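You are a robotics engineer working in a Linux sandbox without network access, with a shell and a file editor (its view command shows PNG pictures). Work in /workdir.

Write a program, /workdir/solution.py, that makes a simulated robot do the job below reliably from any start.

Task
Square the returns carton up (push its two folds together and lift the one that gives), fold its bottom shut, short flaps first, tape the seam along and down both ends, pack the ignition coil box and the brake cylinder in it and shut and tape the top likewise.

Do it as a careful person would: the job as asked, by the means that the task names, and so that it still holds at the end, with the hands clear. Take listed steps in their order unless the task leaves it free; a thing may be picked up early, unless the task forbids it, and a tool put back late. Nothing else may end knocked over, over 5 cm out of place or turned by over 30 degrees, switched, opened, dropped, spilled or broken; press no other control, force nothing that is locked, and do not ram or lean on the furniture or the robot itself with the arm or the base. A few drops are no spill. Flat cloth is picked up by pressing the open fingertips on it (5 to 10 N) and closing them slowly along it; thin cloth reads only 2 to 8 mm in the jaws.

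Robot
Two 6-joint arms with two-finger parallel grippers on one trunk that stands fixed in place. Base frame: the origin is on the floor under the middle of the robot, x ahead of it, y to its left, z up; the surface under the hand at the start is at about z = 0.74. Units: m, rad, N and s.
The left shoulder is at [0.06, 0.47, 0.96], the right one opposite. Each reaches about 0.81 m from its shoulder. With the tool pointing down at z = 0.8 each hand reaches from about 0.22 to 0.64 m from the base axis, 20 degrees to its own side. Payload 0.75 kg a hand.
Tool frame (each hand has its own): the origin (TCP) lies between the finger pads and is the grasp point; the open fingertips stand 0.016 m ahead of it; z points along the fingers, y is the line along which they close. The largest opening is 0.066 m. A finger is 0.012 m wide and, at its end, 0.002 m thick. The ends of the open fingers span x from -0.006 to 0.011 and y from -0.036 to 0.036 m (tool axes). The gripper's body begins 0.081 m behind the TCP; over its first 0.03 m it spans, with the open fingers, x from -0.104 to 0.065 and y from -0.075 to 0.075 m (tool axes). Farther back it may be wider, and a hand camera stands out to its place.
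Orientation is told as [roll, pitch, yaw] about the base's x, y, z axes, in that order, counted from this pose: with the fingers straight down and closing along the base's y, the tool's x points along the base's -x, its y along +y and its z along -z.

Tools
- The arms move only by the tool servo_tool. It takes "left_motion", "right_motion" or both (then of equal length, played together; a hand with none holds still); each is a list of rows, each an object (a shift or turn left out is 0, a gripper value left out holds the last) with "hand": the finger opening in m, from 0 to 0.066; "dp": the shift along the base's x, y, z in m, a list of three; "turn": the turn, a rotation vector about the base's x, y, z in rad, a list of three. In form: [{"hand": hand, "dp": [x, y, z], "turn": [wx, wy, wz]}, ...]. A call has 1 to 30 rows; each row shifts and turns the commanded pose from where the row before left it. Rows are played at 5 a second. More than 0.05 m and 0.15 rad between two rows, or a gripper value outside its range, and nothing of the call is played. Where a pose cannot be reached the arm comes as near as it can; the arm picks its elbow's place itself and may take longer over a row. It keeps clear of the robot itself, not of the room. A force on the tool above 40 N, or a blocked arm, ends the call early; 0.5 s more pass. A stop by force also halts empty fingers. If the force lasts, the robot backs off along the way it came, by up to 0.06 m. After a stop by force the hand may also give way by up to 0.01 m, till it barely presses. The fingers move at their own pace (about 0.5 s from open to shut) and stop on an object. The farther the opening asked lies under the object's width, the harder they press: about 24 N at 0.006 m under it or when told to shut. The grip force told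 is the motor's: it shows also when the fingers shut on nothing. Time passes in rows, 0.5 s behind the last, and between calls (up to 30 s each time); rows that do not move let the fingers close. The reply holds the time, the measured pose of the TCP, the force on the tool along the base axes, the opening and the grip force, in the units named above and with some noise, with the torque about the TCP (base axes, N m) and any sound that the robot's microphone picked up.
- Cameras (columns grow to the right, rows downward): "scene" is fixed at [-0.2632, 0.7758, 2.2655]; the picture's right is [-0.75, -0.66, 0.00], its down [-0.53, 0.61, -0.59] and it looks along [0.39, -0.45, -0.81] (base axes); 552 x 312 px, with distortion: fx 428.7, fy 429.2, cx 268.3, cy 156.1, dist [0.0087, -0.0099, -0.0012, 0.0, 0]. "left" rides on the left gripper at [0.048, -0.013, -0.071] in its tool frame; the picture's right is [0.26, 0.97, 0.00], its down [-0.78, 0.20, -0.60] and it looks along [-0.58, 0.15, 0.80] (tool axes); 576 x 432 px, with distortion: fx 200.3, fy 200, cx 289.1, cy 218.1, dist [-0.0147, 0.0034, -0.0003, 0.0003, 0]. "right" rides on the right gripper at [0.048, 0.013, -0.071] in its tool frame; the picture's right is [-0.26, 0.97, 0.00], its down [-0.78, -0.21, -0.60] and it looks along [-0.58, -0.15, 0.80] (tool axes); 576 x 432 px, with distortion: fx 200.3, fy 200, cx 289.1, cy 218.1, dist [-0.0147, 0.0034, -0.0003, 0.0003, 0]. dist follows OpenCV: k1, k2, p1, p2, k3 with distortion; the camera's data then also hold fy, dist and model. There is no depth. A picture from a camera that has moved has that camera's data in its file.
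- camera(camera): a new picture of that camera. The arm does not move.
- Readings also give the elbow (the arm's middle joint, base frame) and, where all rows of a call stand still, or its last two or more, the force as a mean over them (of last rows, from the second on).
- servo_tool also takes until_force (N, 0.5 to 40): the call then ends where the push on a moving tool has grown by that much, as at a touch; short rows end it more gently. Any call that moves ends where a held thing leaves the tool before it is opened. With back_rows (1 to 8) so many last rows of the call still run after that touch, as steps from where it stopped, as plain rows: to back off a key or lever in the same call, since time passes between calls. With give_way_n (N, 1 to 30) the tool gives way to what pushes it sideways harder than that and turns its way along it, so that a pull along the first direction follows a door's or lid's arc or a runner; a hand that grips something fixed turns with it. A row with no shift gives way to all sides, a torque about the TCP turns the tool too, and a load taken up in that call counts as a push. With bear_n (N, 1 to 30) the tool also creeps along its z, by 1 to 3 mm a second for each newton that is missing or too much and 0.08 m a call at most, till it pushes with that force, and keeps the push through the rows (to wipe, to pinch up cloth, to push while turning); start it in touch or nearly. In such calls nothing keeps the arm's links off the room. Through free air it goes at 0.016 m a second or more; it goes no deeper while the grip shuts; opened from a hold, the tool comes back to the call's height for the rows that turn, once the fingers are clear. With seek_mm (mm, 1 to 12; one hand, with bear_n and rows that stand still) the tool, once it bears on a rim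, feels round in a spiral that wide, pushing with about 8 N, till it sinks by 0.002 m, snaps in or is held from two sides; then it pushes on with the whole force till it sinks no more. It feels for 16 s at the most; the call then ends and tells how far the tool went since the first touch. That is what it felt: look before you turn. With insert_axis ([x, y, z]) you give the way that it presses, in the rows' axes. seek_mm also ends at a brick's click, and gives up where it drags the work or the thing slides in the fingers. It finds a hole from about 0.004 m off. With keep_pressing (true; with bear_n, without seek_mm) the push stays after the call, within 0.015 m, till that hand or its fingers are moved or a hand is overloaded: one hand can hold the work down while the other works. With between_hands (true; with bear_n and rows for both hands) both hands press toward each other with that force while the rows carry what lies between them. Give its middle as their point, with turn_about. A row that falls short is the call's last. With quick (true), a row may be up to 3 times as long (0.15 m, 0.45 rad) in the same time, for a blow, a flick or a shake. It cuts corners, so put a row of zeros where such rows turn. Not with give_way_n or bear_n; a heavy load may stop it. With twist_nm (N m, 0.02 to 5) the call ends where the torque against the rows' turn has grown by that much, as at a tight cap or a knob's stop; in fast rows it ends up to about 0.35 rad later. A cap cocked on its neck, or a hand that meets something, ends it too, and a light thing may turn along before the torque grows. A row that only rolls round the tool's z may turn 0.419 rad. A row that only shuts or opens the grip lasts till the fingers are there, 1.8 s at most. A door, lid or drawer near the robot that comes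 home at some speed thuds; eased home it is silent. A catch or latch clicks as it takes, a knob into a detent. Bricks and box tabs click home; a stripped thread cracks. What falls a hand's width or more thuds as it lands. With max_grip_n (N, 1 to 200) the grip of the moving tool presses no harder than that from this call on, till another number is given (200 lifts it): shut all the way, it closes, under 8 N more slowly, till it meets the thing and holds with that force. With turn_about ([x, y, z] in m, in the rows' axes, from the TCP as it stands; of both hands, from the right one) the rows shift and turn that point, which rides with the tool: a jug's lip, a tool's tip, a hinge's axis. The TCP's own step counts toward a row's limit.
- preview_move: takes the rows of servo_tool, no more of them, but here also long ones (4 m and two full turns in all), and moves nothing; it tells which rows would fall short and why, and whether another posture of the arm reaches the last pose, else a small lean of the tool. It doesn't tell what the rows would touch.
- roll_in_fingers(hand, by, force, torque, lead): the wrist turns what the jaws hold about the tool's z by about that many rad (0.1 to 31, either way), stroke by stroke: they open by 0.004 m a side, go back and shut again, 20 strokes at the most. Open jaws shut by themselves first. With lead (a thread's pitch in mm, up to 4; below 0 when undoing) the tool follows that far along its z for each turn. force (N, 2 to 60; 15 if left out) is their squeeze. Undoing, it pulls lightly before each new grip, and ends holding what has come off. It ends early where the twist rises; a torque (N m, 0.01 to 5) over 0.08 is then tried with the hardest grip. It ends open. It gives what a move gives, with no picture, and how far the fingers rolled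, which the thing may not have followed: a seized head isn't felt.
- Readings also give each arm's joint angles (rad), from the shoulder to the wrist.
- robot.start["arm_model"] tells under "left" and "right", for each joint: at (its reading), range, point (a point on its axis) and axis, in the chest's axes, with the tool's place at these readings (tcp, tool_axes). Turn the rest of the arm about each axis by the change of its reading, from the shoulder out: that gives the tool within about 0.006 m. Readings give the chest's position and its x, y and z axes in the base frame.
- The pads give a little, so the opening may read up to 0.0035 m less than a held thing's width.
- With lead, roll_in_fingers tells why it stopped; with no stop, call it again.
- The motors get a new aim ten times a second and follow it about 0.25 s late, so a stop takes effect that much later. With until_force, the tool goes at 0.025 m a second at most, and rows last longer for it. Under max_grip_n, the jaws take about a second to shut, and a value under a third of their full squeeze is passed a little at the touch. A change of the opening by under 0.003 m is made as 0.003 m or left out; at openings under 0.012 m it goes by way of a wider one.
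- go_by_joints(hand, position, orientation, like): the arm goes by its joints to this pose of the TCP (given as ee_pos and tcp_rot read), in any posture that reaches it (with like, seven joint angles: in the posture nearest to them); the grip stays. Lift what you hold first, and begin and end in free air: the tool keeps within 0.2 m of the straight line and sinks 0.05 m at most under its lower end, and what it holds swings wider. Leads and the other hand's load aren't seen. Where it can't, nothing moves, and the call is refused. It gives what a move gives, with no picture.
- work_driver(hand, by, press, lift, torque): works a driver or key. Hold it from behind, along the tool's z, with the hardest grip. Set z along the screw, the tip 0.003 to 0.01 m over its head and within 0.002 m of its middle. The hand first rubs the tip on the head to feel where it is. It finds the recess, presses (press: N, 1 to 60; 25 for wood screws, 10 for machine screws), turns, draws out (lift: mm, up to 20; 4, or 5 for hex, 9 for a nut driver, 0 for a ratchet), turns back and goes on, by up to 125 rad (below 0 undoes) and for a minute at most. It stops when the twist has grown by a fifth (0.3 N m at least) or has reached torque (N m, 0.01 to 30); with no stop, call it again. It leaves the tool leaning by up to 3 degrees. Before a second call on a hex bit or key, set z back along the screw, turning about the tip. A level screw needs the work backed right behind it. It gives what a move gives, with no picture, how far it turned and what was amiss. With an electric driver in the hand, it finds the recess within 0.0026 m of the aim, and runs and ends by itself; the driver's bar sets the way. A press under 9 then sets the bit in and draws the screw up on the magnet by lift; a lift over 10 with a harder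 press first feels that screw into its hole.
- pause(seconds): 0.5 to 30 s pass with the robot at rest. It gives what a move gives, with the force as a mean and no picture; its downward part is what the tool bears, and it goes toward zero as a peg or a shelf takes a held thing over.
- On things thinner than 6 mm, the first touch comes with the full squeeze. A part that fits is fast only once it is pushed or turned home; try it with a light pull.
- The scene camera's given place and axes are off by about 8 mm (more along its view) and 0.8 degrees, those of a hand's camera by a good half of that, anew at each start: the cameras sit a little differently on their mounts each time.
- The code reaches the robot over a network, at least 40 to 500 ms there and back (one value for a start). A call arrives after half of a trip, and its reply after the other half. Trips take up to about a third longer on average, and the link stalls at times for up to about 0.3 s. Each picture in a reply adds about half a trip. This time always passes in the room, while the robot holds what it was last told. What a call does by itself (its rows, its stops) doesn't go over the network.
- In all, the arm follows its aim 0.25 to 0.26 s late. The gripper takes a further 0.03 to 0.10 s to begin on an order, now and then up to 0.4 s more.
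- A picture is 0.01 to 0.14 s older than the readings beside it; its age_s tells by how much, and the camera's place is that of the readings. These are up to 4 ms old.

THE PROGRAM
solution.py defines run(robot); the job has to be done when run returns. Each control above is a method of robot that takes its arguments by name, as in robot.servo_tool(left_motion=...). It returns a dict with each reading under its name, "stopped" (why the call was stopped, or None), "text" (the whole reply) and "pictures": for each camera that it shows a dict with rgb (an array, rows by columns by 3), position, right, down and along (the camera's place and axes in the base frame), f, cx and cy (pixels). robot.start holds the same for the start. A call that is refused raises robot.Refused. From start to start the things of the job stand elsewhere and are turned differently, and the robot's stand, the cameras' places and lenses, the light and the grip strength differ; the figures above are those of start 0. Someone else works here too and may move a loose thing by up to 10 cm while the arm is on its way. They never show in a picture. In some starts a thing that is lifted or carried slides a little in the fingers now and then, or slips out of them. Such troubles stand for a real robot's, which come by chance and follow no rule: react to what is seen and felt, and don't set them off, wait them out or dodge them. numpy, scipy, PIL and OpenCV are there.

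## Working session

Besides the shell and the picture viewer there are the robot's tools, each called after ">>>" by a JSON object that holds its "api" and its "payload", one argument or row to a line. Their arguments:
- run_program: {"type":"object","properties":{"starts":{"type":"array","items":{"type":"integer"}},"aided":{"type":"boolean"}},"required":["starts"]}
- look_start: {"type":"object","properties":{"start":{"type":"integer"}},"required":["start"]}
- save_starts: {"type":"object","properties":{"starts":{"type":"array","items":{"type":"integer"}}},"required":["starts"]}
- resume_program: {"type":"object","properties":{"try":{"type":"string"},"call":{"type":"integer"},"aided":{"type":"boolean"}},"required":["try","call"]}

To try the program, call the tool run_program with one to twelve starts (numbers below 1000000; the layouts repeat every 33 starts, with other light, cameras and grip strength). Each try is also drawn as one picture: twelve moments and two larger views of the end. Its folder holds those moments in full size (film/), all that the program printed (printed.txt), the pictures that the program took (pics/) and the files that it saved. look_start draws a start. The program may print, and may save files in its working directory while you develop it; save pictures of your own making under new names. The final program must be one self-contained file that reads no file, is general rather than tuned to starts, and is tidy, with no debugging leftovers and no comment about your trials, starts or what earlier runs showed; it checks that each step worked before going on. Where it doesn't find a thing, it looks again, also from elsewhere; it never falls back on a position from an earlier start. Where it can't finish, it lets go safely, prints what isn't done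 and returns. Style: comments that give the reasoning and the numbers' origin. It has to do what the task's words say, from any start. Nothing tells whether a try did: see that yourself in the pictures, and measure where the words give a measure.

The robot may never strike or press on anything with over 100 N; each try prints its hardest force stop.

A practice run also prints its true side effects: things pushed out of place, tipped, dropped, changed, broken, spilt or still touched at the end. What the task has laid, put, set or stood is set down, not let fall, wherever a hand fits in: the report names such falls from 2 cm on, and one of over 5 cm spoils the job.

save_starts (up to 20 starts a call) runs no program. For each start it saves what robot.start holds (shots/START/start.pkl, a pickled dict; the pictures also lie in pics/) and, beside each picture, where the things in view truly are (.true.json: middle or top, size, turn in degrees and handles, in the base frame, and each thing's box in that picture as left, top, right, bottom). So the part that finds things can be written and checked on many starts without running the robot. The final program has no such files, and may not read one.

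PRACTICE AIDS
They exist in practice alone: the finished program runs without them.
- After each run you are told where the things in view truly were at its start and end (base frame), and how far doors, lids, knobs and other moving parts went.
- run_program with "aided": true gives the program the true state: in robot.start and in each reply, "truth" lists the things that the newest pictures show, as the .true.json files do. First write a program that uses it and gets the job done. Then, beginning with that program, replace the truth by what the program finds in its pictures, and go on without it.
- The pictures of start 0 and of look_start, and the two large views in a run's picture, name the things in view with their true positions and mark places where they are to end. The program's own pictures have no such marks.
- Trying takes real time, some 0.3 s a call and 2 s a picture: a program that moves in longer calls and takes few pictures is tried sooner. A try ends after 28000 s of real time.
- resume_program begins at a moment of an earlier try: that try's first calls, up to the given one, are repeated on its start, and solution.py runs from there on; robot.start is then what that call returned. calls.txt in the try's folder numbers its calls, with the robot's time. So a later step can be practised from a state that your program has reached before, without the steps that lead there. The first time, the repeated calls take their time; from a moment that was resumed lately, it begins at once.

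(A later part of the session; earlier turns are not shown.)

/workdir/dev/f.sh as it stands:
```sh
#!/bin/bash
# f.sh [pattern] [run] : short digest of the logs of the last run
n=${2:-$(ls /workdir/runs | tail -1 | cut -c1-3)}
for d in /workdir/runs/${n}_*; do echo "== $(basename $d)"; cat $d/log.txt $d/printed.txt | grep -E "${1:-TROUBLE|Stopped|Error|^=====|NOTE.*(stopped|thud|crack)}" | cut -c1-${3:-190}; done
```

>>> {"api": "run_program", "payload": {
  "starts": [27,28,29,31,32,5,25,54,49,59,55,44],
  "aided": true
}}

```text
start 27: the program ran to its end; ended at 1220 s after 539 calls; force stops 11, the hardest at 40 N; side effects: returns coil is still touched; picture: runs/101_start27/film.png
truly, at the start (base frame, m): ignition coil box middle [0.716, 0.269, 0.767], turned 83.0 degrees; returns carton inside top [0.259, -0.095, 0.828], turned -86.0 degrees; brake cylinder middle [0.582, 0.183, 0.763], turned 79.0 degrees; returns carton left wall middle [0.301, -0.057, 0.749], turned to 2.0 degrees (shut 90.0, open 0.0); returns carton back wall middle [0.315, -0.261, 0.752], turned to 178.0 degrees (shut 90.0, open 0.0); returns carton front top flap middle [0.397, -0.085, 0.742], turned to 0.0 degrees (shut 90.0, open 0.0); returns carton left top flap middle [0.39, -0.05, 0.749], turned to 0.0 degrees (shut 90.0, open 0.0); returns carton back top flap middle [0.409, -0.254, 0.752], turned to 0.0 degrees (shut 90.0, open 0.0); returns carton front bottom flap middle [0.209, -0.098, 0.742], turned to 0.0 degrees (shut 90.0, open 0.0); returns carton left bottom flap middle [0.211, -0.063, 0.749], turned to 0.0 degrees (shut 90.0, open 0.0); returns carton back bottom flap middle [0.222, -0.268, 0.752], turned to 0.0 degrees (shut 90.0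, open 0.0); returns carton right wall middle [0.318, -0.296, 0.745], turned to 2.0 degrees (shut 90.0, open 0.0); returns carton right top flap middle [0.407, -0.29, 0.745], turned to -0.0 degrees (shut 90.0, open 0.0); returns carton right bottom flap middle [0.228, -0.303, 0.745], turned to -0.0 degrees (shut 90.0, open 0.0); carton leaflet middle [0.622, -0.1, 0.873], turned -85.0 degrees
truly, at the end (base frame, m): returns carton middle [0.426, -0.003, 0.792], turned -91.0 degrees; ignition coil box middle [0.651, 0.315, 0.838], turned 43.0 degrees; returns carton left top flap middle [0.341, 0.121, 0.882], turned to 0.0 degrees (shut 90.0, open 0.0); returns carton left wall middle [0.341, 0.121, 0.792], turned to 89.9 degrees (shut 90.0, open 0.0); returns carton right top flap middle [0.337, -0.123, 0.882], turned to -0.0 degrees (shut 90.0, open 0.0); returns carton front top flap middle [0.444, -0.003, 0.882], turned to -25.1 degrees (shut 90.0, open 0.0); returns carton left bottom flap middle [0.341, 0.077, 0.747], turned to 92.4 degrees (shut 90.0, open 0.0); red tape gun middle [0.504, -0.588, 0.769], turned 0.0 degrees; carton leaflet middle [0.622, -0.1, 0.873], turned -85.0 degrees; returns carton right wall middle [0.337, -0.123, 0.792], turned to 89.9 degrees (shut 90.0, open 0.0)
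truly, parts that move: returns carton left wall turns from 90 (shut) to 0 (open) degrees: 2 at the start, 2 to 135 on the way, 89.9 at the end; returns carton back wall turns from 90 (shut) to 0 (open) degrees: 178 at the start, 45 to 178 on the way, 90.1 at the end; returns carton front top flap turns from 90 (shut) to 0 (open) degrees: 0 at the start, -46.1 to 1.3 on the way, -25.1 at the end; returns carton left top flap turns from 90 (shut) to 0 (open) degrees: 0 at the start, 0 to 0 on the way, 0 at the end; returns carton back top flap turns from 90 (shut) to 0 (open) degrees: 0 at the start, -40.6 to 2.5 on the way, -21.7 at the end; returns carton front bottom flap turns from 90 (shut) to 0 (open) degrees: 0 at the start, 0 to 90.6 on the way, 90.4 at the end; returns carton left bottom flap turns from 90 (shut) to 0 (open) degrees: 0 at the start, 0 to 158.1 on the way, 92.4 at the end; returns carton back bottom flap turns from 90 (shut) to 0 (open) degrees: 0 at the start, -0.1 to 90.6 on the way, 90.4 at the end
Stopped, since the left hand is not free. Not done: packing the ignition coil box, shutting and taping the top, putting the tape gun back

start 28: the program ran to its end; ended at 2543 s after 976 calls; force stops 0; side effects: none; picture: runs/101_start28/film.png
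truly, at the start (base frame, m): ignition coil box middle [0.616, 0.212, 0.767], turned 148.0 degrees; returns carton inside top [0.443, -0.192, 0.828], turned -91.0 degrees; brake cylinder middle [0.382, 0.217, 0.763], turned 104.0 degrees; returns carton left bottom flap middle [0.399, -0.156, 0.749], turned to 0.0 degrees (shut 90.0, open 0.0); returns carton front bottom flap middle [0.394, -0.191, 0.742], turned to 0.0 degrees (shut 90.0, open 0.0); returns carton left wall middle [0.489, -0.158, 0.749], turned to 2.0 degrees (shut 90.0, open 0.0); returns carton back bottom flap middle [0.39, -0.361, 0.752], turned to 0.0 degrees (shut 90.0, open 0.0); returns carton back wall middle [0.483, -0.363, 0.752], turned to 178.0 degrees (shut 90.0, open 0.0); returns carton left top flap middle [0.578, -0.161, 0.749], turned to 0.0 degrees (shut 90.0, open 0.0); returns carton front top flap middle [0.581, -0.196, 0.742], turned to 0.0 degrees (shut 90.0, open 0.0); returns carton back top flap middle [0.577, -0.366, 0.752], turned to 0.0 degrees (shut 90.0, open 0.0)
truly, at the end (base frame, m): returns carton middle [0.478, -0.168, 0.792], turned -82.0 degrees; returns carton right top flap middle [0.403, -0.259, 0.833], turned to 97.9 degrees (shut 90.0, open 0.0); returns carton right wall middle [0.409, -0.301, 0.792], turned to 89.9 degrees (shut 90.0, open 0.0); returns carton back top flap middle [0.349, -0.187, 0.842], turned to 90.7 degrees (shut 90.0, open 0.0); returns carton front top flap middle [0.435, -0.174, 0.843], turned to 90.6 degrees (shut 90.0, open 0.0); returns carton back wall middle [0.306, -0.193, 0.792], turned to 90.1 degrees (shut 90.0, open 0.0); returns carton left top flap middle [0.381, -0.103, 0.833], turned to 98.1 degrees (shut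 90.0, open 0.0)
truly, parts that move: returns carton left bottom flap turns from 90 (shut) to 0 (open) degrees: 0 at the start, 0 to 160.1 on the way, 89.7 at the end; returns carton front bottom flap turns from 90 (shut) to 0 (open) degrees: 0 at the start, -1.9 to 90.7 on the way, 90 at the end; returns carton left wall turns from 90 (shut) to 0 (open) degrees: 2 at the start, 2 to 135 on the way, 89.9 at the end; returns carton back bottom flap turns from 90 (shut) to 0 (open) degrees: 0 at the start, -1.9 to 90.7 on the way, 90 at the end; returns carton back wall turns from 90 (shut) to 0 (open) degrees: 178 at the start, 45 to 178 on the way, 90.1 at the end; returns carton left top flap turns from 90 (shut) to 0 (open) degrees: 0 at the start, 0 to 161 on the way, 98.1 at the end; returns carton front top flap turns from 90 (shut) to 0 (open) degrees: 0 at the start, -46.9 to 91 on the way, 90.6 at the end; returns carton back top flap turns from 90 (shut) to 0 (open) degrees: 0 at the start, -40.4 to 91 on the way, 90.7 at the end

start 29: the program ran to its end; ended at 1516 s after 665 calls; force stops 0; side effects: none; picture: runs/101_start29/film.png
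truly, at the start (base frame, m): ignition coil box middle [0.59, 0.237, 0.767], turned -8.0 degrees; returns carton inside top [0.331, -0.145, 0.828], turned -117.0 degrees; brake cylinder middle [0.37, 0.191, 0.763], turned -121.0 degrees; returns carton left bottom flap middle [0.306, -0.093, 0.749], turned to 0.0 degrees (shut 90.0, open 0.0); returns carton left wall middle [0.387, -0.134, 0.749], turned to 2.0 degrees (shut 90.0, open 0.0); returns carton front bottom flap middle [0.287, -0.123, 0.742], turned to 0.0 degrees (shut 90.0, open 0.0); returns carton back bottom flap middle [0.211, -0.275, 0.752], turned to 0.0 degrees (shut 90.0, open 0.0); returns carton back wall middle [0.295, -0.317, 0.752], turned to 178.0 degrees (shut 90.0, open 0.0); returns carton left top flap middle [0.467, -0.174, 0.749], turned to 0.0 degrees (shut 90.0, open 0.0); returns carton front top flap middle [0.455, -0.207, 0.742], turned to 0.0 degrees (shut 90.0, open 0.0); returns carton back top flap middle [0.379, -0.359, 0.752], turned to 0.0 degrees (shut 90.0, open 0.0)
truly, at the end (base frame, m): returns carton middle [0.419, 0.006, 0.792], turned -93.0 degrees; ignition coil box middle [0.59, 0.237, 0.767], turned -8.0 degrees; returns carton inside top [0.332, 0.011, 0.748], turned -93.0 degrees; brake cylinder middle [0.502, 0.34, 0.763], turned 164.0 degrees; returns carton left top flap middle [0.338, 0.13, 0.882], turned to -0.0 degrees (shut 90.0, open 0.0); returns carton right top flap middle [0.326, -0.113, 0.882], turned to 0.0 degrees (shut 90.0, open 0.0); red tape gun middle [0.529, -0.233, 0.789], turned -128.0 degrees; returns carton left wall middle [0.338, 0.13, 0.792], turned to 88.5 degrees (shut 90.0, open 0.0); returns carton right wall middle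 [0.326, -0.113, 0.792], turned to 88.5 degrees (shut 90.0, open 0.0)
truly, parts that move: returns carton left bottom flap turns from 90 (shut) to 0 (open) degrees: 0 at the start, 0 to 157.7 on the way, 91.6 at the end; returns carton left wall turns from 90 (shut) to 0 (open) degrees: 2 at the start, 2 to 135 on the way, 88.5 at the end; returns carton front bottom flap turns from 90 (shut) to 0 (open) degrees: 0 at the start, -0.1 to 90.6 on the way, 90.2 at the end; returns carton back bottom flap turns from 90 (shut) to 0 (open) degrees: 0 at the start, -0.2 to 90.6 on the way, 90.1 at the end; returns carton back wall turns from 90 (shut) to 0 (open) degrees: 178 at the start, 45 to 178 on the way, 91.5 at the end; returns carton left top flap turns from 90 (shut) to 0 (open) degrees: 0 at the start, 0 to 0 on the way, -0 at the end; returns carton front top flap turns from 90 (shut) to 0 (open) degrees: 0 at the start, -44.5 to 1.7 on the way, -24.3 at the end; returns carton back top flap turns from 90 (shut) to 0 (open) degrees: 0 at the start, -34.8 to 2.9 on the way, -18.1 at the end
Stopped, since it does not come out right. Not done: spreading the top flaps, packing the brake cylinder, packing the ignition coil box, shutting and taping the top, putting the tape gun back

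start 31: the program ran to its end; ended at 1367 s after 593 calls; force stops 0; side effects: none; picture: runs/101_start31/film.png
truly, at the start (base frame, m): returns carton middle [0.346, -0.167, 0.742], turned -73.0 degrees; ignition coil box middle [0.544, 0.141, 0.767], turned -100.0 degrees; returns carton inside top [0.304, -0.18, 0.828], turned -73.0 degrees; brake cylinder middle [0.424, 0.162, 0.763], turned -81.0 degrees; returns carton back wall middle [0.395, -0.33, 0.752], turned to 178.0 degrees (shut 90.0, open 0.0); returns carton back bottom flap middle [0.305, -0.357, 0.752], turned to 0.0 degrees (shut 90.0, open 0.0); returns carton front bottom flap middle [0.256, -0.194, 0.742], turned to 0.0 degrees (shut 90.0, open 0.0); returns carton left wall middle [0.336, -0.134, 0.749], turned to 2.0 degrees (shut 90.0, open 0.0); returns carton left bottom flap middle [0.25, -0.159, 0.749], turned to 0.0 degrees (shut 90.0, open 0.0); returns carton back top flap middle [0.485, -0.303, 0.752], turned to 0.0 degrees (shut 90.0, open 0.0); returns carton front top flap middle [0.436, -0.14, 0.742], turned to 0.0 degrees (shut 90.0, open 0.0); returns carton left top flap middle [0.422, -0.108, 0.749], turned to 0.0 degrees (shut 90.0, open 0.0)
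truly, at the end (base frame, m): returns carton middle [0.427, 0.0, 0.792], turned -90.0 degrees; ignition coil box middle [0.582, 0.054, 0.767], turned -98.0 degrees; returns carton inside top [0.34, 0.0, 0.748], turned -90.0 degrees; brake cylinder middle [0.326, -0.033, 0.771], turned 0.0 degrees; returns carton right top flap middle [0.34, -0.121, 0.882], turned to -0.0 degrees (shut 90.0, open 0.0); returns carton left top flap middle [0.34, 0.123, 0.882], turned to 0.0 degrees (shut 90.0, open 0.0); returns carton right wall middle [0.34, -0.121, 0.792], turned to 90.6 degrees (shut 90.0, open 0.0); returns carton left wall middle [0.34, 0.123, 0.792], turned to 90.6 degrees (shut 90.0, open 0.0)
truly, parts that move: returns carton back wall turns from 90 (shut) to 0 (open) degrees: 178 at the start, 45 to 178 on the way, 89.4 at the end; returns carton back bottom flap turns from 90 (shut) to 0 (open) degrees: 0 at the start, -0.2 to 90.6 on the way, 90.4 at the end; returns carton front bottom flap turns from 90 (shut) to 0 (open) degrees: 0 at the start, 0 to 90.8 on the way, 90.4 at the end; returns carton left wall turns from 90 (shut) to 0 (open) degrees: 2 at the start, 2 to 135 on the way, 90.6 at the end; returns carton left bottom flap turns from 90 (shut) to 0 (open) degrees: 0 at the start, 0 to 160.3 on the way, 93.4 at the end; returns carton back top flap turns from 90 (shut) to 0 (open) degrees: 0 at the start, -41.4 to 3.6 on the way, -22.2 at the end; returns carton front top flap turns from 90 (shut) to 0 (open) degrees: 0 at the start, -46.3 to 1.6 on the way, -25.3 at the end; returns carton left top flap turns from 90 (shut) to 0 (open) degrees: 0 at the start, 0 to 0 on the way, 0 at the end
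Stopped, since the ignition coil box is out of reach. Not done: packing the ignition coil box, shutting and taping the top, putting the tape gun back

start 32: the program ran to its end; ended at 1078 s after 484 calls; force stops 0; side effects: none; picture: runs/101_start32/film.png
truly, at the start (base frame, m): ignition coil box middle [0.429, 0.136, 0.767], turned 163.0 degrees; returns carton inside top [0.316, -0.088, 0.828], turned -92.0 degrees; brake cylinder middle [0.634, 0.186, 0.763], turned 64.0 degrees; returns carton left wall middle [0.361, -0.054, 0.749], turned to 2.0 degrees (shut 90.0, open 0.0); returns carton front bottom flap middle [0.267, -0.086, 0.742], turned to 0.0 degrees (shut 90.0, open 0.0); returns carton back wall middle [0.355, -0.259, 0.752], turned to 178.0 degrees (shut 90.0, open 0.0); returns carton left bottom flap middle [0.271, -0.051, 0.749], turned to 0.0 degrees (shut 90.0, open 0.0); returns carton back bottom flap middle [0.262, -0.256, 0.752], turned to 0.0 degrees (shut 90.0, open 0.0); returns carton front top flap middle [0.454, -0.092, 0.742], turned to 0.0 degrees (shut 90.0, open 0.0); returns carton right wall middle [0.354, -0.294, 0.745], turned to 2.0 degrees (shut 90.0, open 0.0); returns carton left top flap middle [0.451, -0.057, 0.749], turned to 0.0 degrees (shut 90.0, open 0.0); returns carton right bottom flap middle [0.265, -0.291, 0.745], turned to -0.0 degrees (shut 90.0, open 0.0); returns carton back top flap middle [0.449, -0.262, 0.752], turned to 0.0 degrees (shut 90.0, open 0.0); returns carton right top flap middle [0.444, -0.297, 0.745], turned to -0.0 degrees (shut 90.0, open 0.0); carton leaflet middle [0.658, -0.208, 0.873], turned -88.0 degrees
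truly, at the end (base frame, m): returns carton middle [0.428, 0.002, 0.792], turned -90.0 degrees; brake cylinder middle [0.634, 0.186, 0.763], turned 64.0 degrees; returns carton left top flap middle [0.341, 0.125, 0.882], turned to 0.0 degrees (shut 90.0, open 0.0); returns carton right top flap middle [0.342, -0.119, 0.882], turned to -0.0 degrees (shut 90.0, open 0.0); returns carton left wall middle [0.341, 0.125, 0.792], turned to 90.5 degrees (shut 90.0, open 0.0); returns carton right wall middle [0.342, -0.119, 0.792], turned to 90.5 degrees (shut 90.0, open 0.0); red tape gun middle [0.466, -0.661, 0.769], turned -10.0 degrees; carton leaflet middle [0.658, -0.208, 0.873], turned -88.0 degrees
truly, parts that move: returns carton left wall turns from 90 (shut) to 0 (open) degrees: 2 at the start, 2 to 135 on the way, 90.5 at the end; returns carton front bottom flap turns from 90 (shut) to 0 (open) degrees: 0 at the start, 0 to 90.7 on the way, 90.5 at the end; returns carton back wall turns from 90 (shut) to 0 (open) degrees: 178 at the start, 45 to 178 on the way, 89.5 at the end; returns carton left bottom flap turns from 90 (shut) to 0 (open) degrees: 0 at the start, 0 to 158.2 on the way, 92.7 at the end; returns carton back bottom flap turns from 90 (shut) to 0 (open) degrees: 0 at the start, -0.2 to 90.5 on the way, 90.3 at the end; returns carton front top flap turns from 90 (shut) to 0 (open) degrees: 0 at the start, -47.4 to 2.4 on the way, -25.9 at the end; returns carton right wall turns from 90 (shut) to 0 (open) degrees: 2 at the start, 2 to 135 on the way, 90.5 at the end; returns carton left top flap turns from 90 (shut) to 0 (open) degrees: 0 at the start, 0 to 0 on the way, 0 at the end
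Stopped, since the brake cylinder is out of reach. Not done: packing the brake cylinder, packing the ignition coil box, shutting and taping the top, putting the tape gun back

start 5: the program ran to its end; ended at 1701 s after 756 calls; force stops 0; side effects: none; picture: runs/101_start5/film.png
truly, at the start (base frame, m): returns carton middle [0.324, -0.128, 0.742], turned -95.0 degrees; ignition coil box middle [0.553, 0.152, 0.767], turned -76.0 degrees; returns carton inside top [0.28, -0.124, 0.828], turned -95.0 degrees; brake cylinder middle [0.297, 0.09, 0.763], turned -83.0 degrees; returns carton left wall middle [0.327, -0.093, 0.749], turned to 2.0 degrees (shut 90.0, open 0.0); returns carton front top flap middle [0.418, -0.136, 0.742], turned to 0.0 degrees (shut 90.0, open 0.0); returns carton back top flap middle [0.403, -0.306, 0.752], turned to 0.0 degrees (shut 90.0, open 0.0); returns carton left top flap middle [0.417, -0.101, 0.749], turned to 0.0 degrees (shut 90.0, open 0.0); returns carton back wall middle [0.309, -0.297, 0.752], turned to 178.0 degrees (shut 90.0, open 0.0); returns carton left bottom flap middle [0.238, -0.085, 0.749], turned to 0.0 degrees (shut 90.0, open 0.0); returns carton right top flap middle [0.396, -0.34, 0.745], turned to -0.0 degrees (shut 90.0, open 0.0); returns carton right wall middle [0.306, -0.333, 0.745], turned to 2.0 degrees (shut 90.0, open 0.0); returns carton front bottom flap middle [0.231, -0.12, 0.742], turned to 0.0 degrees (shut 90.0, open 0.0); returns carton back bottom flap middle [0.216, -0.289, 0.752], turned to 0.0 degrees (shut 90.0, open 0.0); returns carton right bottom flap middle [0.217, -0.324, 0.745], turned to -0.0 degrees (shut 90.0, open 0.0); carton leaflet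 middle [0.695, -0.247, 0.873], turned -90.0 degrees
truly, at the end (base frame, m): returns carton middle [0.452, -0.175, 0.792], turned -85.0 degrees; returns carton right top flap middle [0.372, -0.262, 0.836], turned to 94.6 degrees (shut 90.0, open 0.0); returns carton right wall middle [0.377, -0.305, 0.792], turned to 89.4 degrees (shut 90.0, open 0.0); returns carton back top flap middle [0.322, -0.188, 0.843], turned to 90.5 degrees (shut 90.0, open 0.0); returns carton front top flap middle [0.409, -0.179, 0.843], turned to 90.4 degrees (shut 90.0, open 0.0); returns carton back wall middle [0.279, -0.192, 0.792], turned to 90.6 degrees (shut 90.0, open 0.0); returns carton left top flap middle [0.359, -0.105, 0.836], turned to 94.5 degrees (shut 90.0, open 0.0)
truly, parts that move: returns carton left wall turns from 90 (shut) to 0 (open) degrees: 2 at the start, 2 to 135 on the way, 89.4 at the end; returns carton front top flap turns from 90 (shut) to 0 (open) degrees: 0 at the start, -47.2 to 90.6 on the way, 90.4 at the end; returns carton back top flap turns from 90 (shut) to 0 (open) degrees: 0 at the start, -39.7 to 90.5 on the way, 90.5 at the end; returns carton left top flap turns from 90 (shut) to 0 (open) degrees: 0 at the start, 0 to 155.4 on the way, 94.5 at the end; returns carton back wall turns from 90 (shut) to 0 (open) degrees: 178 at the start, 45 to 178 on the way, 90.6 at the end; returns carton left bottom flap turns from 90 (shut) to 0 (open) degrees: 0 at the start, 0 to 159.2 on the way, 89.7 at the end; returns carton right top flap turns from 90 (shut) to 0 (open) degrees: -0 at the start, -0 to 154.6 on the way, 94.6 at the end; returns carton right wall turns from 90 (shut) to 0 (open) degrees: 2 at the start, 2 to 135 on the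 way, 89.4 at the end

start 25: the program ran to its end; ended at 1921 s after 777 calls; force stops 0; side effects: none; picture: runs/101_start25/film.png
truly, at the start (base frame, m): ignition coil box middle [0.547, 0.209, 0.767], turned -125.0 degrees; returns carton inside top [0.35, -0.109, 0.828], turned -99.0 degrees; brake cylinder middle [0.448, 0.141, 0.763], turned -77.0 degrees; returns carton left bottom flap middle [0.31, -0.067, 0.749], turned to 0.0 degrees (shut 90.0, open 0.0); returns carton front bottom flap middle [0.301, -0.101, 0.742], turned to 0.0 degrees (shut 90.0, open 0.0); returns carton left wall middle [0.399, -0.081, 0.749], turned to 2.0 degrees (shut 90.0, open 0.0); returns carton back bottom flap middle [0.275, -0.269, 0.752], turned to 0.0 degrees (shut 90.0, open 0.0); returns carton back wall middle [0.368, -0.284, 0.752], turned to 178.0 degrees (shut 90.0, open 0.0); returns carton left top flap middle [0.488, -0.095, 0.749], turned to 0.0 degrees (shut 90.0, open 0.0); returns carton front top flap middle [0.487, -0.13, 0.742], turned to 0.0 degrees (shut 90.0, open 0.0); returns carton back top flap middle [0.461, -0.298, 0.752], turned to 0.0 degrees (shut 90.0, open 0.0); carton leaflet middle [0.671, -0.309, 0.873], turned -101.0 degrees
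truly, at the end (base frame, m): returns carton middle [0.438, -0.183, 0.792], turned -84.0 degrees; returns carton right top flap middle [0.359, -0.271, 0.835], turned to 96.1 degrees (shut 90.0, open 0.0); returns carton right wall middle [0.363, -0.313, 0.792], turned to 89.5 degrees (shut 90.0, open 0.0); returns carton back top flap middle [0.308, -0.197, 0.843], turned to 90.6 degrees (shut 90.0, open 0.0); returns carton front top flap middle [0.395, -0.187, 0.843], turned to 90.4 degrees (shut 90.0, open 0.0); returns carton back wall middle [0.265, -0.201, 0.792], turned to 90.5 degrees (shut 90.0, open 0.0); returns carton left top flap middle [0.344, -0.113, 0.833], turned to 97.8 degrees (shut 90.0, open 0.0); carton leaflet middle [0.671, -0.309, 0.873], turned -101.0 degrees
truly, parts that move: returns carton left bottom flap turns from 90 (shut) to 0 (open) degrees: 0 at the start, 0 to 154.8 on the way, 89.7 at the end; returns carton front bottom flap turns from 90 (shut) to 0 (open) degrees: 0 at the start, 0 to 90.7 on the way, 90 at the end; returns carton left wall turns from 90 (shut) to 0 (open) degrees: 2 at the start, 2 to 135 on the way, 89.5 at the end; returns carton back bottom flap turns from 90 (shut) to 0 (open) degrees: 0 at the start, -0.1 to 90.7 on the way, 90 at the end; returns carton back wall turns from 90 (shut) to 0 (open) degrees: 178 at the start, 45 to 178 on the way, 90.5 at the end; returns carton left top flap turns from 90 (shut) to 0 (open) degrees: 0 at the start, 0 to 160.7 on the way, 97.8 at the end; returns carton front top flap turns from 90 (shut) to 0 (open) degrees: 0 at the start, -46.4 to 90.9 on the way, 90.4 at the end; returns carton back top flap turns from 90 (shut) to 0 (open) degrees: 0 at the start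, -42 to 90.8 on the way, 90.6 at the end

start 54: the program ran to its end; ended at 993 s after 433 calls; force stops 0; side effects: none; picture: runs/101_start54/film.png
truly, at the start (base frame, m): returns carton middle [0.347, -0.184, 0.742], turned -66.0 degrees; ignition coil box middle [0.503, 0.188, 0.767], turned 6.0 degrees; returns carton inside top [0.307, -0.202, 0.828], turned -66.0 degrees; brake cylinder middle [0.459, 0.087, 0.763], turned 145.0 degrees; returns carton back wall middle [0.416, -0.34, 0.752], turned to 178.0 degrees (shut 90.0, open 0.0); returns carton back top flap middle [0.502, -0.302, 0.752], turned to 0.0 degrees (shut 90.0, open 0.0); returns carton left wall middle [0.333, -0.152, 0.749], turned to 2.0 degrees (shut 90.0, open 0.0); returns carton front top flap middle [0.433, -0.146, 0.742], turned to 0.0 degrees (shut 90.0, open 0.0); returns carton left top flap middle [0.416, -0.116, 0.749], turned to 0.0 degrees (shut 90.0, open 0.0); returns carton back bottom flap middle [0.33, -0.377, 0.752], turned to 0.0 degrees (shut 90.0, open 0.0); returns carton front bottom flap middle [0.261, -0.222, 0.742], turned to 0.0 degrees (shut 90.0, open 0.0); returns carton left bottom flap middle [0.251, -0.188, 0.749], turned to 0.0 degrees (shut 90.0, open 0.0); carton leaflet middle [0.656, -0.17, 0.873], turned -83.0 degrees
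truly, at the end (base frame, m): returns carton middle [0.235, -0.212, 0.876], turned -81.0 degrees; ignition coil box middle [0.503, 0.188, 0.767], turned 6.0 degrees; returns carton inside top [0.32, -0.198, 0.921], turned -81.0 degrees; returns carton right bottom flap middle [0.333, -0.276, 0.918], turned to 96.3 degrees (shut 90.0, open 0.0); returns carton right wall middle [0.34, -0.318, 0.876], turned to 89.7 degrees (shut 90.0, open 0.0); returns carton front bottom flap middle [0.277, -0.205, 0.927], turned to 90.5 degrees (shut 90.0, open 0.0); returns carton back bottom flap middle [0.364, -0.191, 0.927], turned to 90.6 degrees (shut 90.0, open 0.0); returns carton right top flap middle [0.34, -0.318, 0.787], turned to -0.0 degrees (shut 90.0, open 0.0); returns carton back wall middle [0.406, -0.185, 0.876], turned to 90.3 degrees (shut 90.0, open 0.0); red tape gun middle [0.517, -0.336, 0.789], turned -98.0 degrees; returns carton left bottom flap middle [0.308, -0.12, 0.919], turned to 95.0 degrees (shut 90.0, open 0.0); returns carton front top flap middle [0.234, -0.212, 0.783], turned to -0.8 degrees (shut 90.0, open 0.0); returns carton left wall middle [0.301, -0.078, 0.876], turned to 89.7 degrees (shut 90.0, open 0.0)
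truly, parts that move: returns carton back wall turns from 90 (shut) to 0 (open) degrees: 178 at the start, 45 to 178 on the way, 90.3 at the end; returns carton back top flap turns from 90 (shut) to 0 (open) degrees: 0 at the start, -0.7 to 2.1 on the way, 2 at the end; returns carton left wall turns from 90 (shut) to 0 (open) degrees: 2 at the start, 2 to 135 on the way, 89.7 at the end; returns carton front top flap turns from 90 (shut) to 0 (open) degrees: 0 at the start, -0.9 to 1.1 on the way, -0.8 at the end; returns carton left top flap turns from 90 (shut) to 0 (open) degrees: 0 at the start, 0 to 0 on the way, 0 at the end; returns carton back bottom flap turns from 90 (shut) to 0 (open) degrees: 0 at the start, -0.1 to 90.6 on the way, 90.6 at the end; returns carton front bottom flap turns from 90 (shut) to 0 (open) degrees: 0 at the start, 0 to 90.7 on the way, 90.5 at the end; returns carton left bottom flap turns from 90 (shut) to 0 (open) degrees: 0 at the start, 0 to 155.6 on the way, 95 at the end
Stopped, since the tape gun is not found. Not done: shutting and taping the bottom, turning it upright, spreading the top flaps, packing the brake cylinder, packing the ignition coil box, shutting and taping the top, putting the tape gun back

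start 49: the program ran to its end; ended at 1044 s after 502 calls; force stops 0; side effects: none; picture: runs/101_start49/film.png
truly, at the start (base frame, m): returns carton middle [0.256, -0.053, 0.742], turned -85.0 degrees; ignition coil box middle [0.55, 0.165, 0.767], turned -19.0 degrees; returns carton inside top [0.211, -0.057, 0.828], turned -85.0 degrees; brake cylinder middle [0.437, 0.29, 0.763], turned 60.0 degrees; returns carton left wall middle [0.252, -0.018, 0.749], turned to 2.0 degrees (shut 90.0, open 0.0); returns carton left top flap middle [0.342, -0.009, 0.749], turned to 0.0 degrees (shut 90.0, open 0.0); returns carton front top flap middle [0.349, -0.044, 0.742], turned to 0.0 degrees (shut 90.0, open 0.0); returns carton left bottom flap middle [0.163, -0.026, 0.749], turned to 0.0 degrees (shut 90.0, open 0.0); returns carton front bottom flap middle [0.162, -0.062, 0.742], turned to 0.0 degrees (shut 90.0, open 0.0); returns carton back wall middle [0.272, -0.222, 0.752], turned to 178.0 degrees (shut 90.0, open 0.0); returns carton back top flap middle [0.365, -0.213, 0.752], turned to 0.0 degrees (shut 90.0, open 0.0); returns carton back bottom flap middle [0.178, -0.231, 0.752], turned to 0.0 degrees (shut 90.0, open 0.0); returns carton right wall middle [0.275, -0.257, 0.745], turned to 2.0 degrees (shut 90.0, open 0.0); returns carton right top flap middle [0.364, -0.249, 0.745], turned to -0.0 degrees (shut 90.0, open 0.0); returns carton right bottom flap middle [0.185, -0.265, 0.745], turned to -0.0 degrees (shut 90.0, open 0.0); carton leaflet middle [0.566, -0.284, 0.873], turned -97.0 degrees
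truly, at the end (base frame, m): returns carton middle [0.352, 0.164, 0.742], turned -93.0 degrees; ignition coil box middle [0.542, 0.265, 0.767], turned 90.0 degrees; returns carton inside top [0.308, 0.167, 0.828], turned -93.0 degrees; brake cylinder middle [0.665, 0.287, 0.763], turned 1.0 degrees; returns carton left wall middle [0.355, 0.219, 0.798], turned to 38.3 degrees (shut 90.0, open 0.0); carton leaflet middle [0.566, -0.284, 0.873], turned -97.0 degrees; returns carton left bottom flap middle [0.265, 0.223, 0.798], turned to -0.0 degrees (shut 90.0, open 0.0); returns carton left top flap middle [0.445, 0.214, 0.798], turned to -0.0 degrees (shut 90.0, open 0.0); returns carton front bottom flap middle [0.258, 0.169, 0.742], turned to 0.0 degrees (shut 90.0, open 0.0); red tape gun middle [0.516, -0.666, 0.769], turned 14.0 degrees; returns carton front top flap middle [0.446, 0.159, 0.742], turned to 0.0 degrees (shut 90.0, open 0.0)
truly, parts that move: returns carton left wall turns from 90 (shut) to 0 (open) degrees: 2 at the start, 2 to 95.4 on the way, 38.3 at the end; returns carton left top flap turns from 90 (shut) to 0 (open) degrees: 0 at the start, 0 to 0 on the way, -0 at the end; returns carton front top flap turns from 90 (shut) to 0 (open) degrees: 0 at the start, 0 to 0 on the way, 0 at the end; returns carton left bottom flap turns from 90 (shut) to 0 (open) degrees: 0 at the start, 0 to 0 on the way, -0 at the end; returns carton front bottom flap turns from 90 (shut) to 0 (open) degrees: 0 at the start, 0 to 0.1 on the way, 0 at the end; returns carton back wall turns from 90 (shut) to 0 (open) degrees: 178 at the start, 84.6 to 178 on the way, 141.7 at the end; returns carton back top flap turns from 90 (shut) to 0 (open) degrees: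 0 at the start, 0 to 0.2 on the way, 0.2 at the end; returns carton back bottom flap turns from 90 (shut) to 0 (open) degrees: 0 at the start, 0 to 0.2 on the way, 0.2 at the end
Stopped, since the right hand cannot reach [0.35 0.09 0.89]. Not done: squaring the carton, standing it bottom up, shutting and taping the bottom, turning it upright, spreading the top flaps, packing the brake cylinder, packing the ignition coil box, shutting and taping the top, putting the tape gun back

start 59: the program ran to its end; ended at 2433 s after 1001 calls; force stops 1, the hardest at 40 N; side effects: none; picture: runs/101_start59/film.png
truly, at the start (base frame, m): returns carton middle [0.302, -0.215, 0.742], turned -90.0 degrees; ignition coil box middle [0.389, 0.264, 0.767], turned 1.0 degrees; returns carton inside top [0.257, -0.215, 0.828], turned -90.0 degrees; carton leaflet middle [0.632, -0.3, 0.873], turned -90.0 degrees; returns carton back top flap middle [0.396, -0.385, 0.752], turned to 0.0 degrees (shut 90.0, open 0.0); returns carton back wall middle [0.302, -0.385, 0.752], turned to 178.0 degrees (shut 90.0, open 0.0); returns carton front top flap middle [0.396, -0.215, 0.742], turned to 0.0 degrees (shut 90.0, open 0.0); returns carton left top flap middle [0.392, -0.18, 0.749], turned to 0.0 degrees (shut 90.0, open 0.0); returns carton left wall middle [0.302, -0.18, 0.749], turned to 2.0 degrees (shut 90.0, open 0.0); returns carton back bottom flap middle [0.208, -0.385, 0.752], turned to 0.0 degrees (shut 90.0, open 0.0); returns carton left bottom flap middle [0.212, -0.18, 0.749], turned to 0.0 degrees (shut 90.0, open 0.0)
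truly, at the end (base frame, m): returns carton middle [0.438, -0.171, 0.792], turned -84.0 degrees; returns carton right top flap middle [0.361, -0.259, 0.837], turned to 93.0 degrees (shut 90.0, open 0.0); returns carton right wall middle [0.365, -0.302, 0.792], turned to 89.7 degrees (shut 90.0, open 0.0); returns carton back top flap middle [0.309, -0.186, 0.843], turned to 90.4 degrees (shut 90.0, open 0.0); returns carton front top flap middle [0.396, -0.176, 0.843], turned to 90.3 degrees (shut 90.0, open 0.0); returns carton back wall middle [0.266, -0.191, 0.792], turned to 90.3 degrees (shut 90.0, open 0.0); carton leaflet middle [0.632, -0.3, 0.873], turned -90.0 degrees; returns carton left top flap middle [0.344, -0.102, 0.837], turned to 92.5 degrees (shut 90.0, open 0.0)
truly, parts that move: returns carton back top flap turns from 90 (shut) to 0 (open) degrees: 0 at the start, -39.3 to 90.6 on the way, 90.4 at the end; returns carton back wall turns from 90 (shut) to 0 (open) degrees: 178 at the start, 45 to 178 on the way, 90.3 at the end; returns carton front top flap turns from 90 (shut) to 0 (open) degrees: 0 at the start, -47.9 to 90.6 on the way, 90.3 at the end; returns carton left top flap turns from 90 (shut) to 0 (open) degrees: 0 at the start, 0 to 150.8 on the way, 92.5 at the end; returns carton left wall turns from 90 (shut) to 0 (open) degrees: 2 at the start, 2 to 135 on the way, 89.7 at the end; returns carton back bottom flap turns from 90 (shut) to 0 (open) degrees: 0 at the start, 0 to 90.7 on the way, 90 at the end; returns carton left bottom flap turns from 90 (shut) to 0 (open) degrees: 0 at the start, 0 to 159.2 on the way, 89.7 at the end; returns carton front bottom flap turns from 90 (shut) to 0 (open) degrees: 0 at the start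, 0 to 90.7 on the way, 90 at the end

start 55: the program ran to its end; ended at 1073 s after 497 calls; force stops 0; side effects: none; picture: runs/101_start55/film.png
truly, at the start (base frame, m): returns carton middle [0.402, -0.115, 0.742], turned -90.0 degrees; ignition coil box middle [0.633, 0.23, 0.767], turned -58.0 degrees; returns carton inside top [0.357, -0.115, 0.828], turned -90.0 degrees; brake cylinder middle [0.454, 0.282, 0.763], turned -35.0 degrees; returns carton left bottom flap middle [0.312, -0.08, 0.749], turned to 0.0 degrees (shut 90.0, open 0.0); returns carton front bottom flap middle [0.308, -0.115, 0.742], turned to 0.0 degrees (shut 90.0, open 0.0); returns carton left wall middle [0.402, -0.08, 0.749], turned to 2.0 degrees (shut 90.0, open 0.0); returns carton left top flap middle [0.492, -0.08, 0.749], turned to 0.0 degrees (shut 90.0, open 0.0); returns carton front top flap middle [0.496, -0.115, 0.742], turned to 0.0 degrees (shut 90.0, open 0.0); returns carton back bottom flap middle [0.308, -0.285, 0.752], turned to 0.0 degrees (shut 90.0, open 0.0); returns carton back wall middle [0.402, -0.285, 0.752], turned to 178.0 degrees (shut 90.0, open 0.0); returns carton back top flap middle [0.496, -0.285, 0.752], turned to 0.0 degrees (shut 90.0, open 0.0); carton leaflet middle [0.732, -0.2, 0.873], turned -90.0 degrees
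truly, at the end (base frame, m): returns carton middle [0.233, -0.219, 0.876], turned -85.0 degrees; ignition coil box middle [0.633, 0.23, 0.767], turned -58.0 degrees; returns carton inside top [0.32, -0.212, 0.921], turned -85.0 degrees; brake cylinder middle [0.495, 0.345, 0.763], turned 12.0 degrees; returns carton right bottom flap middle [0.326, -0.289, 0.919], turned to 96.0 degrees (shut 90.0, open 0.0); returns carton right wall middle [0.331, -0.332, 0.876], turned to 90.5 degrees (shut 90.0, open 0.0); returns carton back bottom flap middle [0.372, -0.205, 0.953], turned to 53.3 degrees (shut 90.0, open 0.0); returns carton front bottom flap middle [0.268, -0.216, 0.953], turned to 53.1 degrees (shut 90.0, open 0.0); returns carton back wall middle [0.406, -0.202, 0.876], turned to 89.5 degrees (shut 90.0, open 0.0); returns carton right top flap middle [0.33, -0.331, 0.787], turned to 1.5 degrees (shut 90.0, open 0.0); returns carton left bottom flap middle [0.313, -0.132, 0.921], turned to 93.2 degrees (shut 90.0, open 0.0); red tape gun middle [0.461, -0.259, 0.767], turned -64.0 degrees; returns carton back top flap middle [0.405, -0.202, 0.783], turned to 1.2 degrees (shut 90.0, open 0.0); returns carton front top flap middle [0.234, -0.219, 0.783], turned to 1.0 degrees (shut 90.0, open 0.0); returns carton left wall middle [0.309, -0.089, 0.876], turned to 90.5 degrees (shut 90.0, open 0.0); returns carton left top flap middle [0.309, -0.089, 0.787], turned to 0.1 degrees (shut 90.0, open 0.0)
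truly, parts that move: returns carton left bottom flap turns from 90 (shut) to 0 (open) degrees: 0 at the start, 0 to 154.2 on the way, 93.2 at the end; returns carton front bottom flap turns from 90 (shut) to 0 (open) degrees: 0 at the start, -0.9 to 90.4 on the way, 53.1 at the end; returns carton left wall turns from 90 (shut) to 0 (open) degrees: 2 at the start, 2 to 135 on the way, 90.5 at the end; returns carton left top flap turns from 90 (shut) to 0 (open) degrees: 0 at the start, 0 to 0.1 on the way, 0.1 at the end; returns carton front top flap turns from 90 (shut) to 0 (open) degrees: 0 at the start, -0.2 to 2 on the way, 1 at the end; returns carton back bottom flap turns from 90 (shut) to 0 (open) degrees: 0 at the start, -1.1 to 90.4 on the way, 53.3 at the end; returns carton back wall turns from 90 (shut) to 0 (open) degrees: 178 at the start, 45 to 178 on the way, 89.5 at the end; returns carton back top flap turns from 90 (shut) to 0 (open) degrees: 0 at the start, -1 to 1.3 on the way, 1.2 at the end
Stopped, since the tape gun is not found. Not done: shutting and taping the bottom, turning it upright, spreading the top flaps, packing the brake cylinder, packing the ignition coil box, shutting and taping the top, putting the tape gun back

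start 44: the program ran to its end; ended at 1999 s after 833 calls; force stops 0; side effects: none; picture: runs/101_start44/film.png
truly, at the start (base frame, m): ignition coil box middle [0.593, 0.185, 0.767], turned 95.0 degrees; returns carton inside top [0.436, -0.138, 0.828], turned -111.0 degrees; brake cylinder middle [0.442, 0.32, 0.763], turned -156.0 degrees; returns carton back bottom flap middle [0.329, -0.28, 0.752], turned to 0.0 degrees (shut 90.0, open 0.0); returns carton front bottom flap middle [0.389, -0.121, 0.742], turned to 0.0 degrees (shut 90.0, open 0.0); returns carton left bottom flap middle [0.406, -0.09, 0.749], turned to 0.0 degrees (shut 90.0, open 0.0); returns carton back wall middle [0.417, -0.313, 0.752], turned to 178.0 degrees (shut 90.0, open 0.0); returns carton left wall middle [0.49, -0.121, 0.749], turned to 2.0 degrees (shut 90.0, open 0.0); returns carton back top flap middle [0.505, -0.346, 0.752], turned to 0.0 degrees (shut 90.0, open 0.0); returns carton front top flap middle [0.565, -0.187, 0.742], turned to 0.0 degrees (shut 90.0, open 0.0); returns carton left top flap middle [0.574, -0.153, 0.749], turned to 0.0 degrees (shut 90.0, open 0.0)
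truly, at the end (base frame, m): returns carton middle [0.472, -0.189, 0.792], turned -87.0 degrees; returns carton right top flap middle [0.389, -0.272, 0.835], turned to 95.5 degrees (shut 90.0, open 0.0); returns carton right wall middle [0.392, -0.315, 0.792], turned to 90.1 degrees (shut 90.0, open 0.0); returns carton back top flap middle [0.341, -0.195, 0.843], turned to 90.6 degrees (shut 90.0, open 0.0); returns carton front top flap middle [0.428, -0.191, 0.843], turned to 90.4 degrees (shut 90.0, open 0.0); returns carton back wall middle [0.298, -0.198, 0.792], turned to 89.9 degrees (shut 90.0, open 0.0); returns carton left top flap middle [0.38, -0.115, 0.834], turned to 96.5 degrees (shut 90.0, open 0.0); red tape gun middle [0.589, -0.579, 0.769], turned -30.0 degrees
truly, parts that move: returns carton back bottom flap turns from 90 (shut) to 0 (open) degrees: 0 at the start, -0.3 to 90.7 on the way, 90 at the end; returns carton front bottom flap turns from 90 (shut) to 0 (open) degrees: 0 at the start, 0 to 90.6 on the way, 90 at the end; returns carton left bottom flap turns from 90 (shut) to 0 (open) degrees: 0 at the start, 0 to 160 on the way, 89.7 at the end; returns carton back wall turns from 90 (shut) to 0 (open) degrees: 178 at the start, 45 to 178 on the way, 89.9 at the end; returns carton left wall turns from 90 (shut) to 0 (open) degrees: 2 at the start, 2 to 135 on the way, 90.1 at the end; returns carton back top flap turns from 90 (shut) to 0 (open) degrees: 0 at the start, -40.3 to 90.9 on the way, 90.6 at the end; returns carton front top flap turns from 90 (shut) to 0 (open) degrees: 0 at the start, -45.5 to 90.8 on the way, 90.4 at the end; returns carton left top flap turns from 90 (shut) to 0 (open) degrees: 0 at the start,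 0 to 159 on the way, 96.5 at the end
```

```bash
cd /workdir; dev/f.sh 'TROUBLE|Stopped|Error|NOTE.*(thud|crack|leant|struck)' 101 150
```

```text
== 101_start25
== 101_start27
!! TROUBLE pack a move was cut short (stopped in row 4 (left hand): the force on the tool passed its limit at 40 N (the readings are from after the st
!! TROUBLE pack the left hand is not free
!! TROUBLE pack the left hand is not free
!! TROUBLE pack the left hand is not free
Stopped, since the left hand is not free. Not done: packing the ignition coil box, shutting and taping the top, putting the tape gun back
== 101_start28
!! TROUBLE clear_table a move was cut short (stopped in row 3 (left hand): the held thing left the tool; the commanded pose is now the measured one)
!! TROUBLE clear_table the brake cylinder is not between the fingers
!! TROUBLE clear_table a move was cut short (stopped in row 3 (left hand): the held thing left the tool; the commanded pose is now the measured one)
!! TROUBLE clear_table a move was cut short (stopped in row 4 (left hand): the held thing left the tool; the commanded pose is now the measured one)
== 101_start29
  NOTE #475 ['heard: thud', 'stopped in row 11 (right hand): the held thing left the tool'] w 0,0
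!! TROUBLE return_gun a move was cut short (stopped in row 11 (right hand): the held thing left the tool; the commanded pose is now the measured one)
!! TROUBLE return_gun the tape gun is not found
!! TROUBLE return_gun the tape gun is not found
!! TROUBLE return_gun the tape gun is not found
Stopped, since it does not come out right. Not done: spreading the top flaps, packing the brake cylinder, packing the ignition coil box, shutting and 
== 101_start31
!! TROUBLE pack the ignition coil box is not between the fingers
!! TROUBLE pack the ignition coil box is out of reach
!! TROUBLE pack the ignition coil box is out of reach
!! TROUBLE pack the ignition coil box is out of reach
Stopped, since the ignition coil box is out of reach. Not done: packing the ignition coil box, shutting and taping the top, putting the tape gun back
== 101_start32
!! TROUBLE pack the brake cylinder is out of reach
!! TROUBLE pack the brake cylinder is out of reach
!! TROUBLE pack the brake cylinder is out of reach
Stopped, since the brake cylinder is out of reach. Not done: packing the brake cylinder, packing the ignition coil box, shutting and taping the top, p
== 101_start44
== 101_start49
!! TROUBLE get_bearings a move was cut short (out of reach)
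!! TROUBLE clear_table a move was cut short (stopped in row 3 (left hand): the held thing left the tool; the commanded pose is now the measured one)
!! TROUBLE clear_table the brake cylinder is not between the fingers
!! TROUBLE square_up the right hand cannot reach [0.35 0.08 0.88]
!! TROUBLE square_up the right hand cannot reach [0.34 0.09 0.88]
!! TROUBLE square_up the right hand cannot reach [0.34 0.09 0.88]
!! TROUBLE square_up the right hand cannot reach [0.35 0.09 0.89]
Stopped, since the right hand cannot reach [0.35 0.09 0.89]. Not done: squaring the carton, standing it bottom up, shutting and taping the bottom, tur
== 101_start5
!! TROUBLE pack the brake cylinder is not between the fingers
== 101_start54
  NOTE #335 ['heard: thud', 'stopped in row 7 (right hand): the held thing left the tool'] w 66,0
!! TROUBLE lay_strip a move was cut short (stopped in row 7 (right hand): the held thing left the tool; the commanded pose is now the measured one)
!! TROUBLE lay_strip the tape gun is not found
!! TROUBLE lay_strip the tape gun is not found
!! TROUBLE lay_strip the tape gun is not found
Stopped, since the tape gun is not found. Not done: shutting and taping the bottom, turning it upright, spreading the top flaps, packing the brake cyl
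== 101_start55
  NOTE #297 ['heard: thud', 'stopped in row 9 (right hand): the held thing left the tool'] w 0,0
!! TROUBLE lay_strip a move was cut short (stopped in row 9 (right hand): the held thing left the tool; the commanded pose is now the measured one)
!! TROUBLE return_gun the tape gun is not found
!! TROUBLE return_gun the tape gun is not found
!! TROUBLE return_gun the tape gun is not found
!! TROUBLE lay_strip the tape gun is not found
!! TROUBLE lay_strip the tape gun is not found
!! TROUBLE lay_strip the tape gun is not found
Stopped, since the tape gun is not found. Not done: shutting and taping the bottom, turning it upright, spreading the top flaps, packing the brake cyl
== 101_start59
!! TROUBLE clear_table a move was cut short (stopped in row 6 (left hand): the held thing left the tool; the commanded pose is now the measured one)
!! TROUBLE lay_strip a move was cut short (stopped in row 7 (right hand): the held thing left the tool; the commanded pose is now the measured one)
!! TROUBLE lay_strip a move was cut short (stopped in row 8 (right hand): the held thing left the tool; the commanded pose is now the measured one)
!! TROUBLE pack a move was cut short (stopped in row 5 (left hand): the held thing left the tool; the commanded pose is now the measured one)
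!! TROUBLE pack the left hand is not free
```

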